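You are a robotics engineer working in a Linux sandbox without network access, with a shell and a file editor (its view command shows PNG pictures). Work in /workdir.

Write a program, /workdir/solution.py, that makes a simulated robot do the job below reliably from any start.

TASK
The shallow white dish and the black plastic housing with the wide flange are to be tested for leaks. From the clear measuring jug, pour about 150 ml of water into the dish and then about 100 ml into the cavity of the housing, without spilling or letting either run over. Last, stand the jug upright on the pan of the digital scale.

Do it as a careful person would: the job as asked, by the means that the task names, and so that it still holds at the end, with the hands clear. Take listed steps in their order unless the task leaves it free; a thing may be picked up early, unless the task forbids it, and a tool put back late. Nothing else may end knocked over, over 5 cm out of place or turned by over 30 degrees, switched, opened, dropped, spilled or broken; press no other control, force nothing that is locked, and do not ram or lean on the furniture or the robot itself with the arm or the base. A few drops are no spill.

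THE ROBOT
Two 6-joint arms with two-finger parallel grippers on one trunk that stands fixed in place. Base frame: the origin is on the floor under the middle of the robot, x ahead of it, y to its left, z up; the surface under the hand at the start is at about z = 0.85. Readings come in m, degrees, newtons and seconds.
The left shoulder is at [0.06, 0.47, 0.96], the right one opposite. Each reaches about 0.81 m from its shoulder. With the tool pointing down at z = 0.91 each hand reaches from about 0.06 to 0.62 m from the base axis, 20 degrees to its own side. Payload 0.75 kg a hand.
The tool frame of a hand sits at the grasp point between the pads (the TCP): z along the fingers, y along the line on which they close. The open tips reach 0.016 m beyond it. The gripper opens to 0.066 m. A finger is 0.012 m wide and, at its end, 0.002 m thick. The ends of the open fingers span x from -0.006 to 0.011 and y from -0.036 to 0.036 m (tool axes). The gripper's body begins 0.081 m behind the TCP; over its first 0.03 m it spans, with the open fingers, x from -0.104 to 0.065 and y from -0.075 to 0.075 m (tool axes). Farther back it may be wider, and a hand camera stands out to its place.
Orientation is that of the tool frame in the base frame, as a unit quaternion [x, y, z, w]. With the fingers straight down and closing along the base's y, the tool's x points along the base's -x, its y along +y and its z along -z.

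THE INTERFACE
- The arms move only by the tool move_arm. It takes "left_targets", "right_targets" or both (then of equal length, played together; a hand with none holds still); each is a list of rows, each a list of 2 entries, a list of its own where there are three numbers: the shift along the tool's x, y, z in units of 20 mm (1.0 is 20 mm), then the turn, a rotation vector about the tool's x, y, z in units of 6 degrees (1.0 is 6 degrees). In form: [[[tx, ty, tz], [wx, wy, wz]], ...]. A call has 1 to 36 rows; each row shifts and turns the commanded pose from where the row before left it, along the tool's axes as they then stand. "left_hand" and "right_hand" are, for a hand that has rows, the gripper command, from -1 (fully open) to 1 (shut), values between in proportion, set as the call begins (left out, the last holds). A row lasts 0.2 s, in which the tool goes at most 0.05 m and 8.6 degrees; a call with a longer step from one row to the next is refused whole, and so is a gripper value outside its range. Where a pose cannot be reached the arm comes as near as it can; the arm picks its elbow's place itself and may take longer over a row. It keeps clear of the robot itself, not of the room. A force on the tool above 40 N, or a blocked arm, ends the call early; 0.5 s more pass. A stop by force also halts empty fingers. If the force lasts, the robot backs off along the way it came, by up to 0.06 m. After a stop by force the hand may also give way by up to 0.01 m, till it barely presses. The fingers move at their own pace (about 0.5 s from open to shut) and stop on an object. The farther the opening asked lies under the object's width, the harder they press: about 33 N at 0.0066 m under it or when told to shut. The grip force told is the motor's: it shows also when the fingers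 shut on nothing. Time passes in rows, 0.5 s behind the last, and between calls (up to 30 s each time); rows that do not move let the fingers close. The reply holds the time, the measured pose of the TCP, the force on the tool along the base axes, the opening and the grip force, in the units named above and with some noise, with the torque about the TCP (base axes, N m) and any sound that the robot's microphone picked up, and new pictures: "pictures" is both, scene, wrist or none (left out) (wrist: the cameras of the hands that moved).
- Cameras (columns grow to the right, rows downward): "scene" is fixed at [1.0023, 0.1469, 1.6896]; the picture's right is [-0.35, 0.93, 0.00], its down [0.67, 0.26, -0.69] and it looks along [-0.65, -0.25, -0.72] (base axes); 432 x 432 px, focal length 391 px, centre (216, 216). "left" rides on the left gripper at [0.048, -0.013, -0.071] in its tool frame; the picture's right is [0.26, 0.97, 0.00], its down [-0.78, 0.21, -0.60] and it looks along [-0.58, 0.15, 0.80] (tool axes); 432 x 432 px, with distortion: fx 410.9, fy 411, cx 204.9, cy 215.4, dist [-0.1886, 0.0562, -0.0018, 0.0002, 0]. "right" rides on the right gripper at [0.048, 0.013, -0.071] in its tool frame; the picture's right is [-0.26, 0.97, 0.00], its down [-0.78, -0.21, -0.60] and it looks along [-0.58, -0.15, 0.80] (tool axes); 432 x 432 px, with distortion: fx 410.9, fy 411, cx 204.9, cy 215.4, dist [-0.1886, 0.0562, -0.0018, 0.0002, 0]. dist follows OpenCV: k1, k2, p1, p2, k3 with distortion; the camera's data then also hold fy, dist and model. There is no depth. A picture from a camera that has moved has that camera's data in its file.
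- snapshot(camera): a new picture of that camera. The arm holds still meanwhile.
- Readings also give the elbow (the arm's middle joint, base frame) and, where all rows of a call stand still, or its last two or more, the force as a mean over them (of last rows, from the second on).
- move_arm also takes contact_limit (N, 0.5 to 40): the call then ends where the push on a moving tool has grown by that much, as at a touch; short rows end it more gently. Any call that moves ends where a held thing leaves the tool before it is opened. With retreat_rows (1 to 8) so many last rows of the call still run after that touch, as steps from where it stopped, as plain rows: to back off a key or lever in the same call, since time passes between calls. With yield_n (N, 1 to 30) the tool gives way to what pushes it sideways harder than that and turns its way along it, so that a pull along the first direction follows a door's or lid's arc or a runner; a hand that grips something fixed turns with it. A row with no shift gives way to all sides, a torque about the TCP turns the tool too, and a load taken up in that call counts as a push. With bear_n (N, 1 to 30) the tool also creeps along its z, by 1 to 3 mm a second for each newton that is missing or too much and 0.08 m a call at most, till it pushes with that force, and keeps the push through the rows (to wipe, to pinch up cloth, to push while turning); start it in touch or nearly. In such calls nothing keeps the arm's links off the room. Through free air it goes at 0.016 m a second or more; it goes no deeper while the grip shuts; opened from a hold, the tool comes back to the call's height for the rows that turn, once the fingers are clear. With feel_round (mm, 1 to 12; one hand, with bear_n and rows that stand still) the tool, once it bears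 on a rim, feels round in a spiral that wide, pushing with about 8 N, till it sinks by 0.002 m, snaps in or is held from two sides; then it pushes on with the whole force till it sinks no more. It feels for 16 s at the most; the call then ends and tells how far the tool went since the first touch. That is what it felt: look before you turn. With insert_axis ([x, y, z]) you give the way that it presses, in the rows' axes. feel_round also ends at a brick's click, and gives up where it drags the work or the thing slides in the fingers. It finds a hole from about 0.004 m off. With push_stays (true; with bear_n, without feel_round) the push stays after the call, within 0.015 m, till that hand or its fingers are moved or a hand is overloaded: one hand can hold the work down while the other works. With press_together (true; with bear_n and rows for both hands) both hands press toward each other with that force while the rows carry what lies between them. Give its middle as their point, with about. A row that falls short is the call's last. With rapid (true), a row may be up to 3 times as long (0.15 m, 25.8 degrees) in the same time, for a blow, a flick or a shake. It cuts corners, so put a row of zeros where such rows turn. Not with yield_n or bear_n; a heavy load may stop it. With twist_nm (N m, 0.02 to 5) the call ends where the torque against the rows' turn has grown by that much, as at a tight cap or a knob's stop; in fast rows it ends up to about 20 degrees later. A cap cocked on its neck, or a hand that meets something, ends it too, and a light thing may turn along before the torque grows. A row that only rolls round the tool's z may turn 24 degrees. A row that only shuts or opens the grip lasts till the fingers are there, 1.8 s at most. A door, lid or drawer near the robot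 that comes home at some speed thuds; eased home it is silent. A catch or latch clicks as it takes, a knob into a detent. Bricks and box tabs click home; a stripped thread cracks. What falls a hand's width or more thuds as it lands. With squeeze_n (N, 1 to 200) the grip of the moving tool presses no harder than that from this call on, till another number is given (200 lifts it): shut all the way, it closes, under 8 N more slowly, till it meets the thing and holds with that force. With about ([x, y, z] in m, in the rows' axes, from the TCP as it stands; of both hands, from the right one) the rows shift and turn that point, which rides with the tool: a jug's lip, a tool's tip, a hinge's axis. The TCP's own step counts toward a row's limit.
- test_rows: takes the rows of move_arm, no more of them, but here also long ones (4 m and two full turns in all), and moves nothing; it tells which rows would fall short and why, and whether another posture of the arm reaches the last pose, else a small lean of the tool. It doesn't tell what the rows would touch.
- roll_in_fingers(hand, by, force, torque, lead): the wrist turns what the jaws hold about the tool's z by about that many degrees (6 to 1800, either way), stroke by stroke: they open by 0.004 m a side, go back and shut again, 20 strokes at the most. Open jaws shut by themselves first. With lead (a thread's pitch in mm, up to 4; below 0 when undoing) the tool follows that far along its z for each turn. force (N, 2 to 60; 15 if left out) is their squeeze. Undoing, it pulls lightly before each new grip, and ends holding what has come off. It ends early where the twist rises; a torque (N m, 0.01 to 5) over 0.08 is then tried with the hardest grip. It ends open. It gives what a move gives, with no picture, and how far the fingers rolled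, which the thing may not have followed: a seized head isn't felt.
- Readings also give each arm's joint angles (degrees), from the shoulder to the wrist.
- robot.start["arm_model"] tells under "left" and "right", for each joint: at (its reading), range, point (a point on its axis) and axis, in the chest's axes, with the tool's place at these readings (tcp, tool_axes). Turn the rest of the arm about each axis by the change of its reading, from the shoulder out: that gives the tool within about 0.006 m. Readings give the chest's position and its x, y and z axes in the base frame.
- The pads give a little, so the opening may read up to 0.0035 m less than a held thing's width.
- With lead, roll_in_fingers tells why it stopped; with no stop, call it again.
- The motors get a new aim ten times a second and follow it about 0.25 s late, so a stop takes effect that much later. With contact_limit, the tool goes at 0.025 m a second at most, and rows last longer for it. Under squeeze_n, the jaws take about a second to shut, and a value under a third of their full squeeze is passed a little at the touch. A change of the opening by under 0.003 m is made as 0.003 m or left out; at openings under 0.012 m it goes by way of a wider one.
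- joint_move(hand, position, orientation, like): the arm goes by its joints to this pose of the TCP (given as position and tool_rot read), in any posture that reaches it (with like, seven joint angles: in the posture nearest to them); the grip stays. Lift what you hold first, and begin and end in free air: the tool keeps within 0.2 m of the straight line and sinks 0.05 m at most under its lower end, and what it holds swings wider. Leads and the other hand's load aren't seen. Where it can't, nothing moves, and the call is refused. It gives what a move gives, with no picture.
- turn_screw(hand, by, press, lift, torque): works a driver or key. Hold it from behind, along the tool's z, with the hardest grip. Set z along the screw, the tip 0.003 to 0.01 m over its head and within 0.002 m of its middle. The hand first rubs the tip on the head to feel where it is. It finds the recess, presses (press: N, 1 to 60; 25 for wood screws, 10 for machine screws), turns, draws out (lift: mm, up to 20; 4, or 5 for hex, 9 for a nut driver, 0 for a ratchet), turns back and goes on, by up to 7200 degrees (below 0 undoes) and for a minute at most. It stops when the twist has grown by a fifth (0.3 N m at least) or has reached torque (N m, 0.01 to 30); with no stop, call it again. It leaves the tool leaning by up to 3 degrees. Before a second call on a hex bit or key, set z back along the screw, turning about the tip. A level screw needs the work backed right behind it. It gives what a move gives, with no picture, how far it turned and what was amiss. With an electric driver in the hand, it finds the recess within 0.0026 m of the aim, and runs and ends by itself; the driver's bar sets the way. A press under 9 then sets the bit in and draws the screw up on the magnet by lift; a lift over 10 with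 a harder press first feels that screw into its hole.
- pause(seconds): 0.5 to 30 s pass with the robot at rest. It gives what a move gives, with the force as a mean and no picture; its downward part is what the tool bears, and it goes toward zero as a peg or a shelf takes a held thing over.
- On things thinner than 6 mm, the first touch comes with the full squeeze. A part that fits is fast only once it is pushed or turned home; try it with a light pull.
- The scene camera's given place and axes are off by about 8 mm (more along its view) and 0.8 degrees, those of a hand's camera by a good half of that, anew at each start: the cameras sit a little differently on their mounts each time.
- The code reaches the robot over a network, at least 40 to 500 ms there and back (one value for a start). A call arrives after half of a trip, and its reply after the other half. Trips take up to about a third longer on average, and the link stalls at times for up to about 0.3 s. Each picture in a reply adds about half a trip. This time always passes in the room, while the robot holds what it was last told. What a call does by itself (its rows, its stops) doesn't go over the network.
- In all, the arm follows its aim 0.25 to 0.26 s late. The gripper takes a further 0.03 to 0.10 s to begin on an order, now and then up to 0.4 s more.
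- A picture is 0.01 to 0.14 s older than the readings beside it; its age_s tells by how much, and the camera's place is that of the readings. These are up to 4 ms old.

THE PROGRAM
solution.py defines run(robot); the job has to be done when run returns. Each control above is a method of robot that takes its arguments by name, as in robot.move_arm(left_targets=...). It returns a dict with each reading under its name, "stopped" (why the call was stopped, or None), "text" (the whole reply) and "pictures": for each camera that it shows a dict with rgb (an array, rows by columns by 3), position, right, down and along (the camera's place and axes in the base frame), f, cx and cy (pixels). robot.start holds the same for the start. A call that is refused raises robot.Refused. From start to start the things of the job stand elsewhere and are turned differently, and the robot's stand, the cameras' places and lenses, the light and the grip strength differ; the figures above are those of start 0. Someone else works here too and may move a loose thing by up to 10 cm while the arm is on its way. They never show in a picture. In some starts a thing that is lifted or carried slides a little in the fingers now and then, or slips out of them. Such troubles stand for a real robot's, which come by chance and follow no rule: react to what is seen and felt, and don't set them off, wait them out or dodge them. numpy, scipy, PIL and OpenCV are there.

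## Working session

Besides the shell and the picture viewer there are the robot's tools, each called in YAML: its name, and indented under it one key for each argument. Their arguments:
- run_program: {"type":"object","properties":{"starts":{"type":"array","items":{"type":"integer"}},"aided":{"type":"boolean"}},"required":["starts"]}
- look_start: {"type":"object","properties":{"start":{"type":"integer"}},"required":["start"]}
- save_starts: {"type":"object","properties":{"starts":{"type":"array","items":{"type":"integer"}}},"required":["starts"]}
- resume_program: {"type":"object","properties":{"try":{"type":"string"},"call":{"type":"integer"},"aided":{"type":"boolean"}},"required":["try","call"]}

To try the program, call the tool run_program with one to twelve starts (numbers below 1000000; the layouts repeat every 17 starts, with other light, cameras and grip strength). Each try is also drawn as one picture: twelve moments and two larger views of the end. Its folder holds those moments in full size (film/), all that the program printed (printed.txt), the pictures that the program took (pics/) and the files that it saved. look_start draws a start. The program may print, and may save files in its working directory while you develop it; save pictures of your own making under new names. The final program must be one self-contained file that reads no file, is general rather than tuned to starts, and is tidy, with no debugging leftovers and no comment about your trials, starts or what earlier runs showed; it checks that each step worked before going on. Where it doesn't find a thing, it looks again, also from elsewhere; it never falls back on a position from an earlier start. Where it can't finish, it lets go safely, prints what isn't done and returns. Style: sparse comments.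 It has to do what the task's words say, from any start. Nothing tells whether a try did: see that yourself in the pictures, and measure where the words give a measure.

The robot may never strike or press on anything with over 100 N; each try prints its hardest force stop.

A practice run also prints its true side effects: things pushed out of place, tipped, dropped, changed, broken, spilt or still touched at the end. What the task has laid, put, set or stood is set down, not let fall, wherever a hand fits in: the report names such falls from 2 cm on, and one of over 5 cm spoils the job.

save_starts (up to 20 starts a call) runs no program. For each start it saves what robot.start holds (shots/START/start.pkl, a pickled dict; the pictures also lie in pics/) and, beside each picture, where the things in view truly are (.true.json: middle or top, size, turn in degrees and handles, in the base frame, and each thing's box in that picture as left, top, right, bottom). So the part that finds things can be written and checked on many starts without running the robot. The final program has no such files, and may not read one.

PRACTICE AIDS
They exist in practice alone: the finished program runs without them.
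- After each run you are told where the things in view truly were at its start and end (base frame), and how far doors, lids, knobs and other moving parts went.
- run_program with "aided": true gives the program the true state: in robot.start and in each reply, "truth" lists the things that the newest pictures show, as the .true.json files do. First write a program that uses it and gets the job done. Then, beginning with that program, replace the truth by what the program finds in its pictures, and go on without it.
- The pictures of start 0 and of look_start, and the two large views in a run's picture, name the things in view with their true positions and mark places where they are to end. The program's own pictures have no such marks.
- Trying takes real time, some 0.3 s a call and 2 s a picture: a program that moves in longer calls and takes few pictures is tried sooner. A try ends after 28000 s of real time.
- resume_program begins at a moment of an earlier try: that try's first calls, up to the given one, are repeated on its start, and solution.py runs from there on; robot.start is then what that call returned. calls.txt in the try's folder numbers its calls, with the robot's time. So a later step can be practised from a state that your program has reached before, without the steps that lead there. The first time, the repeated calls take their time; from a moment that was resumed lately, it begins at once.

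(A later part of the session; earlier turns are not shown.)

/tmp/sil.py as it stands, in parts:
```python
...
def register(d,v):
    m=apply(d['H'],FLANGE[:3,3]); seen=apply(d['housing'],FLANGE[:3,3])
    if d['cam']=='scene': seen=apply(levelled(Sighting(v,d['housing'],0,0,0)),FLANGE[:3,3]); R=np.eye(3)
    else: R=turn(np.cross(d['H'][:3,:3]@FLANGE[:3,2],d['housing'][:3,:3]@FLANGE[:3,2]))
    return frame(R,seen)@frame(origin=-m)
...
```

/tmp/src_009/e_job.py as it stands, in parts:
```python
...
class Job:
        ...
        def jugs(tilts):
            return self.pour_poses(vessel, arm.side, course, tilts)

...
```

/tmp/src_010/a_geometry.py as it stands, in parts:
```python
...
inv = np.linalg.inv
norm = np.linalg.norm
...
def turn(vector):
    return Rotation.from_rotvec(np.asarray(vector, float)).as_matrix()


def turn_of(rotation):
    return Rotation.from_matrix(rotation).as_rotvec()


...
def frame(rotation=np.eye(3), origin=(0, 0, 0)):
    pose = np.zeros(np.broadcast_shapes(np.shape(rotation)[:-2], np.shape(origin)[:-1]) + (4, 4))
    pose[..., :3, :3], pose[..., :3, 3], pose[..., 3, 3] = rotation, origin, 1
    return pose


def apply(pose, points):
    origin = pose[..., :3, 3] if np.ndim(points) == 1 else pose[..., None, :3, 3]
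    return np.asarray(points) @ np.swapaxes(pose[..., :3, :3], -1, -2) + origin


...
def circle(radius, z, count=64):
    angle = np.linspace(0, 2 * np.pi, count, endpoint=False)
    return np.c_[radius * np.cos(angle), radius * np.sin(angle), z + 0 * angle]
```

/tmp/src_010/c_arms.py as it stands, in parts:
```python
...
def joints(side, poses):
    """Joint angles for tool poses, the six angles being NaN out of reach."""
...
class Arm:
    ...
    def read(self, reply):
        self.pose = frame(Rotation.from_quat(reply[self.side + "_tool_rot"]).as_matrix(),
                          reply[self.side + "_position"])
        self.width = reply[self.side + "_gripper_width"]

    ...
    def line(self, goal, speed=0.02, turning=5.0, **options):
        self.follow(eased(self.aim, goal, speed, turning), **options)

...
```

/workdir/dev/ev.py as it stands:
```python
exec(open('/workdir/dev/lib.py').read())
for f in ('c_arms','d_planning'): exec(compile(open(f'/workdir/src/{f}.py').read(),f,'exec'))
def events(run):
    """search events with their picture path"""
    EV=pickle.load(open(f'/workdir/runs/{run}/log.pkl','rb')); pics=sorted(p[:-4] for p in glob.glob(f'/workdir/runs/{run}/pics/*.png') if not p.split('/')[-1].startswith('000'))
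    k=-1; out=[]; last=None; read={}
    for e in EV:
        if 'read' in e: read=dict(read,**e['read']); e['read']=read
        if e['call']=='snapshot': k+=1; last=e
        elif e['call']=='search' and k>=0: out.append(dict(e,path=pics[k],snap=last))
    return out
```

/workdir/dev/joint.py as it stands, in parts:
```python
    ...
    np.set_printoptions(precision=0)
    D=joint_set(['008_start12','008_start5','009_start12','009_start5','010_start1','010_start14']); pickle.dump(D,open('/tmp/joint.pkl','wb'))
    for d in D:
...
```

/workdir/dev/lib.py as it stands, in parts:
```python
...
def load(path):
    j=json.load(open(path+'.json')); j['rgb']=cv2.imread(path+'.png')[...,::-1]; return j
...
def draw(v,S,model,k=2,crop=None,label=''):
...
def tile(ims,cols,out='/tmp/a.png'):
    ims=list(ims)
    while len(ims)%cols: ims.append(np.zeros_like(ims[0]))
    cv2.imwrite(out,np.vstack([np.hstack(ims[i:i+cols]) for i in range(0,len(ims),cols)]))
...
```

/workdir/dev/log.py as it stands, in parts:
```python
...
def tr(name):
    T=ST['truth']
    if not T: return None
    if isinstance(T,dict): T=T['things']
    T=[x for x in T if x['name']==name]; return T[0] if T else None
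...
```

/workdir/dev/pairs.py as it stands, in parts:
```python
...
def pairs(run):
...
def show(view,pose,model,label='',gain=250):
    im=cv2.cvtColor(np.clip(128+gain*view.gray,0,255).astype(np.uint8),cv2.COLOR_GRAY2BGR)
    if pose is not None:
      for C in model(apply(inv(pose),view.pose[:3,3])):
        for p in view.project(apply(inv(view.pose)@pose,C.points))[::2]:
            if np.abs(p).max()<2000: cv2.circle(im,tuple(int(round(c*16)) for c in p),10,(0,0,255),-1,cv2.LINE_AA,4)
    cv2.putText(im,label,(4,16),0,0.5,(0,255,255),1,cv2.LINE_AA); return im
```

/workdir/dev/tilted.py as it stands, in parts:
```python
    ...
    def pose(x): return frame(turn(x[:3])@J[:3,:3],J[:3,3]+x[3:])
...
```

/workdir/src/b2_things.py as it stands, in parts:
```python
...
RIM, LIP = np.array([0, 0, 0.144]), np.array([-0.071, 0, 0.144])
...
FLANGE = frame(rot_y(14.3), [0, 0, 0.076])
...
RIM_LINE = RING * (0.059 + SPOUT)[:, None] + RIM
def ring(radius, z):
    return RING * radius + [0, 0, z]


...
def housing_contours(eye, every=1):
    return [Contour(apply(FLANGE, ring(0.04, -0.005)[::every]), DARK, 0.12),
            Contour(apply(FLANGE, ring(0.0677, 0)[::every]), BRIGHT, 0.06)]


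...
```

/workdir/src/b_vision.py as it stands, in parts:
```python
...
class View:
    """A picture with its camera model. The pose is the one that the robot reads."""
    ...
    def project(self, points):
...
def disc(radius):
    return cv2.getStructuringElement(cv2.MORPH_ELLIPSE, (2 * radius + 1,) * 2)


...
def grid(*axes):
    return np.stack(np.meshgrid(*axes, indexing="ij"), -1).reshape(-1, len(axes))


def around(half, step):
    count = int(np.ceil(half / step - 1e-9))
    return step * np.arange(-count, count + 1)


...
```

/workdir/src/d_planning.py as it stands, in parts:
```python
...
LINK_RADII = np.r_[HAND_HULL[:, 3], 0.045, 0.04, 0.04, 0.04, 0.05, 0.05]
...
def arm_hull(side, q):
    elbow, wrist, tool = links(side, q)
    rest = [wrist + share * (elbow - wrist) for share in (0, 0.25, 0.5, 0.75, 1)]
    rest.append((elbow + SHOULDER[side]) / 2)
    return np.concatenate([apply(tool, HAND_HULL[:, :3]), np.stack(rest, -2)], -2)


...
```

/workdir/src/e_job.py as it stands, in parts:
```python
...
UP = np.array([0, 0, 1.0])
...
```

View /tmp/a.png

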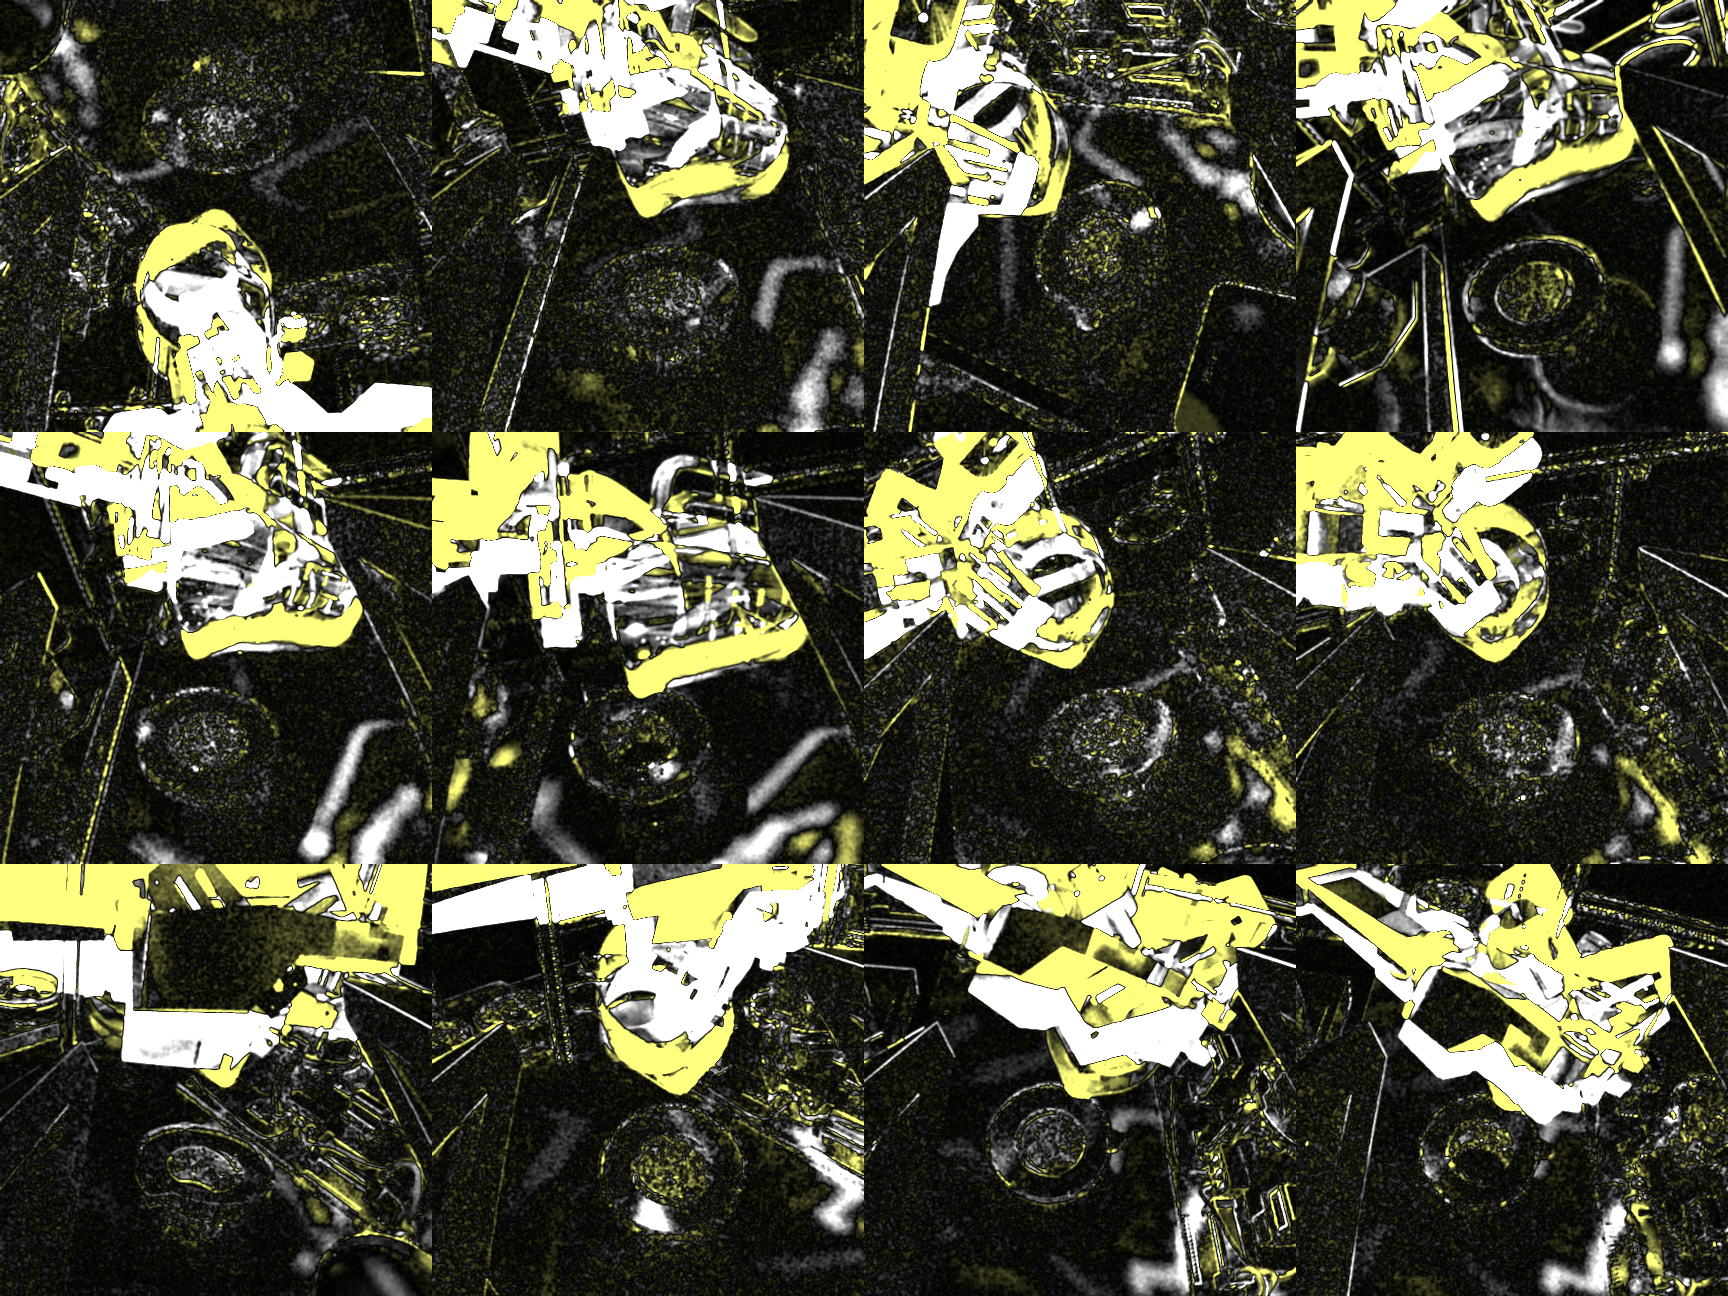

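```bash
cd /workdir; cat > /tmp/s7.py <<'E'
exec(open('/tmp/sil.py').read())
D=pickle.load(open('/tmp/tilted.pkl','rb'))
ims=[]
sel=[('011_start2',107),('011_start2',118),('011_start2',147),('011_start5',269),('011_start7',124),('011_start7',199),('011_start4',108),('011_start4',119),('011_start5',192),('011_start4',138),('010_start14',149),('011_start2',101)]
for run,n in sel:
    d=min((d for d in D if d['run']==run),key=lambda d:abs(d['n']-n)); v=vw(d['path']); sk=register(d,v)
    im=draw(v,None,None,1); X=inv(v.pose)@sk@d['T']@inv(d['J'])
    H=arm_hull(d['hold'][0],joints(d['hold'][0],d['tool']))
    k=1
    if d['cam']=='scene': k=2.5; im=draw(v,None,None,k)
    for p,r in zip(apply(X,H),LINK_RADII):
        if p[2]>0.05: cv2.circle(im,tuple((v.project(p)*k).astype(int)),int(k*r/p[2]*v.focal[0]),(0,0,255),1,cv2.LINE_AA)
    o=v.project(apply(X@d['tool'],np.array([[0,0,-0.081],[0.05,0,-0.081],[0,0.05,-0.081]])))*k
    for e,col in zip(o[1:],((255,0,255),(0,255,0))): cv2.line(im,tuple(o[0].astype(int)),tuple(e.astype(int)),col,2)
    if k>1: c=o[0].astype(int).clip(216,int(432*k)-216); im=im[c[1]-216:c[1]+216,c[0]-216:c[0]+216].copy()
    cv2.putText(im,str(d['hold']),(4,420),0,0.5,(0,255,255),1); ims.append(im)
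tile(ims,4)
E
python3 /tmp/s7.py
```

```text
(no output)
```

View /tmp/a.png

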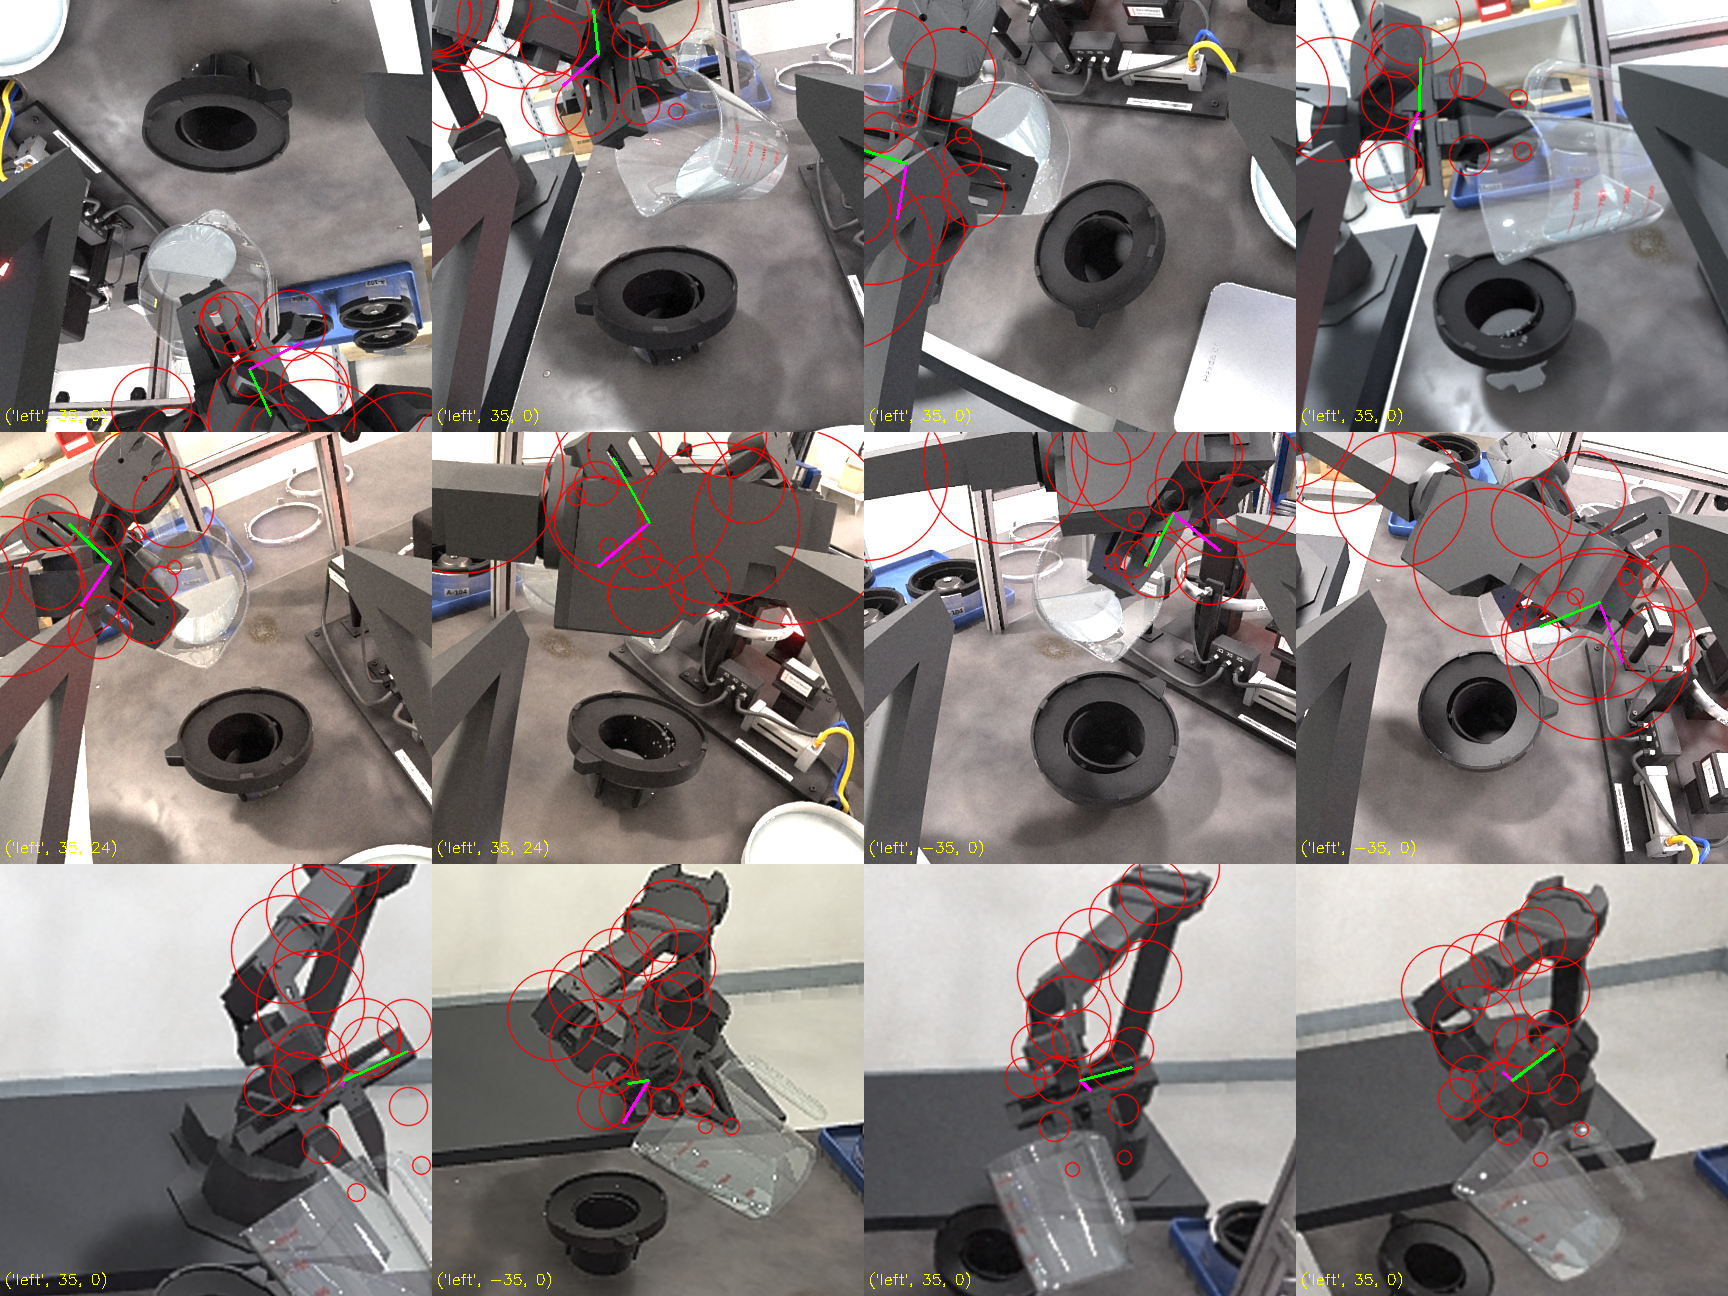

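```bash
cd /workdir; cp -r src /tmp/src_011; cat dev/sub.py; cat > /tmp/chart.py <<'E'
SHELL = [ring(0.0497, 0), ring(0.0563, 0.1), RIM_LINE]


def silhouette(view, jug):
    mask = np.zeros(view.gray.shape, np.uint8)
    for rings in zip(SHELL, SHELL[1:]):
        corners = view.project(apply(inv(view.pose) @ jug, np.vstack(rings)))
        cv2.fillConvexPoly(mask, cv2.convexHull(np.rint(16 * corners).astype(np.int32)), 1, shift=4)
    return mask


def brightened(before, after, point):
    """1 where glass has come into the picture, 0 where not, a half where that would not show."""
    shift = np.subtract(*(view.locate(point) for view in (after, before)))
    old = cv2.warpAffine(before.gray, np.c_[np.eye(2), shift], before.gray.shape[::-1], borderMode=cv2.BORDER_REPLICATE)
    change = cv2.GaussianBlur(after.gray - old, (0, 0), 0.8)
    glass = np.clip((change - np.median(change) - 0.04) / 0.08, 0, 1)
    blind = (old > np.median(old) + 0.6) | (after.free == 0)
    return np.where(blind, np.maximum(glass, 0.5), glass).astype(np.float32)


def lip_chart(views, jugs, hand):
    """How well each pixel suits the lip, from two pictures between which the jug has come forward."""
    view, lip = views[1], apply(jugs[1], LIP)
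    centre, per_metre = view.locate(lip), view.focal[0] / norm(lip - view.pose[:3, 3])
    glass = brightened(*views, lip)
    rows, cols = np.indices(glass.shape)
    weight = np.exp(-0.5 * (np.hypot(cols - centre[0], rows - centre[1]) / (0.045 * per_metre)) ** 2)
    for *middle, radius in hand:
        u, v = view.locate(middle)
        weight[np.hypot(cols - u, rows - v) < radius * view.focal[0] / norm(middle - view.pose[:3, 3])] = 0
    half, band, charts = int(0.1 * per_metre), disc(int(0.014 * per_metre)), []
    for angles in grid(*[around(5, 5)] * 3):
        turned = frame(turn(np.radians(angles)), LIP) @ frame(origin=-LIP)
        old, new = (silhouette(view, jug @ turned) for jug in jugs)
        inside = new > old
        outside = cv2.dilate(inside.astype(np.uint8), band) > (old | new)
        kernel = sum(sign * weight * part / (np.sum(weight * part) + (0.008 * per_metre) ** 2)
                     for sign, part in ((1, inside), (-1, outside)))
        kernel = cv2.getRectSubPix(kernel.astype(np.float32), (2 * half + 1,) * 2, tuple(centre))
        charts.append(cv2.filter2D(glass, -1, kernel) - 0.0003 * angles @ angles)
    return np.max(charts, 0)
E
cat > /tmp/s8.py <<'E'
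exec(open('/workdir/dev/pairs.py').read())
View.locate=lambda s,p: s.project(apply(inv(s.pose),np.asarray(p)))
exec(open('/tmp/chart.py').read())
np.set_printoptions(precision=0); UP=np.array([0,0,1.])
D=pickle.load(open('/tmp/lips.pkl','rb')); TT=pickle.load(open('/tmp/tilted.pkl','rb')); ims=[]
for d in D:
    lo=d['lo']; V=[vw(d['paths'][k]) for k in (1-lo,lo)]; t,th=[[t for t in TT if t['path']==d['paths'][k]][0] for k in (lo,1-lo)]
    m=apply(d['known'],FLANGE[:3,3]); sk=frame(turn(np.cross(t['H'][:3,:3]@FLANGE[:3,2],th['housing'][:3,:3]@FLANGE[:3,2])),apply(th['housing'],FLANGE[:3,3]))@frame(origin=-m)
    J=sk@d['jugs'][[1-lo,lo]]; t0=time.time()
    hand=np.c_[apply(sk,arm_hull(t['hold'][0],joints(t['hold'][0],t['tool']))),LINK_RADII+0.008]
    C=lip_chart(V,J,hand); v=V[1]; c0=v.locate(apply(J[1],LIP)); pm=v.focal[0]/norm(apply(J[1],LIP)-v.pose[:3,3]); r,c=np.indices(C.shape); C=np.where(np.hypot(c-c0[0],r-c0[1])<0.06*pm,C,-1)
    y,x=np.unravel_index(C.argmax(),C.shape); tr=v.locate(apply(J[1],LIP)+d['true']); far=C[np.hypot(c-x,r-y)>0.01*pm].max()
    print(d['run'],d['n'],'hq %.2f s %.2f rival %.2f'%(th['hq'],C.max(),far),1000*(np.array([x,y])-tr)/pm,'%.1fs'%(time.time()-t0))
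    g=brightened(*V,apply(J[1],LIP)); im=(0.6*draw(v,None,None,1)+0.4*255*g[...,None]*[0,1,1]).astype(np.uint8); cv2.circle(im,(int(x),int(y)),3,(0,0,255),-1); cv2.circle(im,tuple(tr.astype(int)),3,(255,0,0),1)
    cc=np.array([x,y]).clip(70,361); im=cv2.resize(im[cc[1]-70:cc[1]+70,cc[0]-70:cc[0]+70],None,fx=1.7,fy=1.7); cv2.putText(im,'%s n%d s%.2f'%(d['run'][9:],d['n'],C.max()),(4,16),0,0.5,(255,255,0),1); ims.append(im)
tile(ims,7)
E
python3 /tmp/s8.py
```

```text
def sub(f,a,b):
    s=open(f).read(); assert s.count(a)==1,(f,a,s.count(a)); open(f,'w').write(s.replace(a,b))
def between(f,a,b,new):
    s=open(f).read(); assert s.count(a)==1,(f,a,s.count(a)); i=s.index(a); k=s.index(b,i); open(f,'w').write(s[:i]+new+s[k:])
T='src/b2_things.py'; P='src/d_planning.py'; J='src/e_job.py'; V='src/b_vision.py'; A='src/c_arms.py'; G='src/a_geometry.py'
011_start2 107 hq 0.96 s 0.70 rival 0.65 [8. 1.] 0.4s
011_start2 112 hq 0.78 s 0.62 rival 0.59 [-7.  1.] 0.3s
011_start2 118 hq 0.91 s 0.79 rival 0.65 [-4. -3.] 0.3s
011_start2 124 hq 0.89 s 0.81 rival 0.75 [-2. -2.] 0.3s
011_start2 147 hq 0.76 s 0.68 rival 0.59 [1. 8.] 0.3s
011_start2 168 hq 0.71 s 0.67 rival 0.58 [2. 4.] 0.3s
011_start5 151 hq 0.91 s 0.83 rival 0.75 [19.  3.] 0.3s
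011_start5 157 hq 0.92 s 0.82 rival 0.67 [4. 1.] 0.3s
011_start5 169 hq 0.93 s 0.79 rival 0.72 [21. -4.] 0.3s
011_start5 175 hq 0.94 s 0.81 rival 0.66 [2. 3.] 0.3s
011_start5 198 hq 0.92 s 0.84 rival 0.70 [3. 4.] 0.3s
011_start5 249 hq 0.89 s 0.79 rival 0.66 [3. 0.] 0.3s
011_start5 269 hq 0.87 s 0.77 rival 0.71 [3. 3.] 0.3s
011_start7 106 hq 0.91 s 0.57 rival 0.48 [-5.  6.] 0.3s
011_start7 112 hq 0.95 s 0.84 rival 0.71 [-1.  1.] 0.3s
011_start7 124 hq 0.91 s 0.64 rival 0.54 [-3.  4.] 0.3s
011_start7 130 hq 0.94 s 0.83 rival 0.68 [1. 1.] 0.3s
011_start7 142 hq 0.92 s 0.64 rival 0.53 [-1.  4.] 0.3s
011_start7 148 hq 0.94 s 0.70 rival 0.57 [-0.  4.] 0.3s
011_start7 199 hq 0.91 s 0.26 rival 0.23 [57. 12.] 0.3s
011_start7 205 hq 0.81 s 0.88 rival 0.74 [-3.  6.] 0.3s
011_start4 108 hq 0.96 s 0.88 rival 0.74 [-7. -1.] 0.3s
011_start4 114 hq 0.94 s 0.70 rival 0.64 [-6. -3.] 0.3s
011_start4 119 hq 0.94 s 0.81 rival 0.68 [-15.  -6.] 0.3s
011_start4 144 hq 0.92 s 0.00 rival 0.00 [ -9. -72.] 0.3s
011_start4 167 hq 0.83 s 0.00 rival 0.00 [-14. -75.] 0.3s
011_start4 173 hq 0.94 s 0.77 rival 0.65 [-6. -2.] 0.3s
```

View /tmp/a.png

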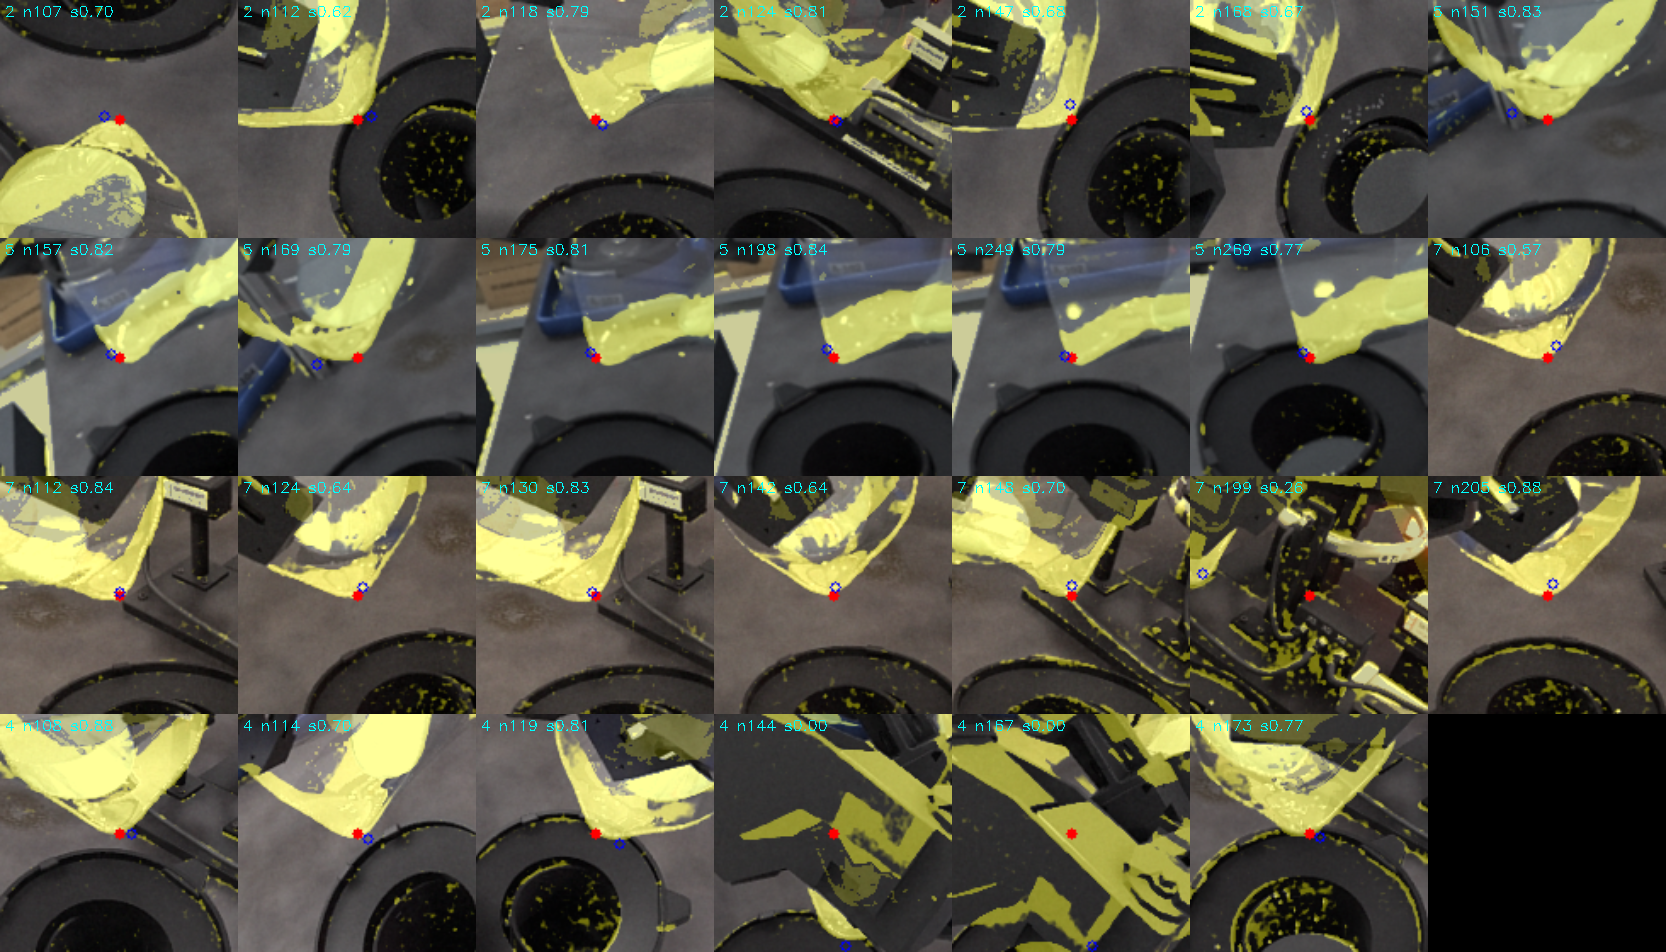

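```bash
cd /workdir; cat > /tmp/s9.py <<'E'
exec(open('/tmp/sil.py').read())
View.locate=lambda s,p: s.project(apply(inv(s.pose),np.asarray(p)))
TT=pickle.load(open('/tmp/tilted.pkl','rb')); ims=[]
for run,n in (('011_start5',151),('011_start5',169)):
    d=min((d for d in TT if d['run']==run and d['cam']!='scene'),key=lambda d:abs(d['n']-n)); v=vw(d['path']); sk=register(d,v); im=draw(v,None,None,2)
    for P,col in [(apply(sk@d['T'],RIM_LINE),(255,0,0)),(apply(sk@d['T'],ring(0.05,0)),(255,0,0))]+[(apply(d['housing'],c.points),(0,255,0)) for c in housing_contours(None)]+[(apply(sk@d['H'],np.outer(np.linspace(0,0.2,21),UP)),(0,0,255))]:
        for p in v.locate(P): cv2.circle(im,tuple((2*p+.5).astype(int)),2,col,-1)
    ims.append(im); print(d['n'],d['path'],d['hq'],np.degrees(turn_of(sk[:3,:3])),apply(d['housing'],FLANGE[:3,3])-apply(d['H'],FLANGE[:3,3]),np.degrees(turn_of(inv(d['J'])[:3,:3]@d['T'][:3,:3])))
tile(ims,2)
E
python3 /tmp/s9.py
```

```text
151 /workdir/runs/011_start5/pics/183_right 0.9097222222222223 [ 1.8476  2.0658 -0.4331] [-0.007   0.0135  0.0174] [-1.3004  3.8261  1.8319]
169 /workdir/runs/011_start5/pics/203_right 0.9077124860551622 [ 2.2591  1.8328 -0.5418] [-0.0004  0.0108  0.02  ] [-1.0711  3.7329  1.6033]
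```

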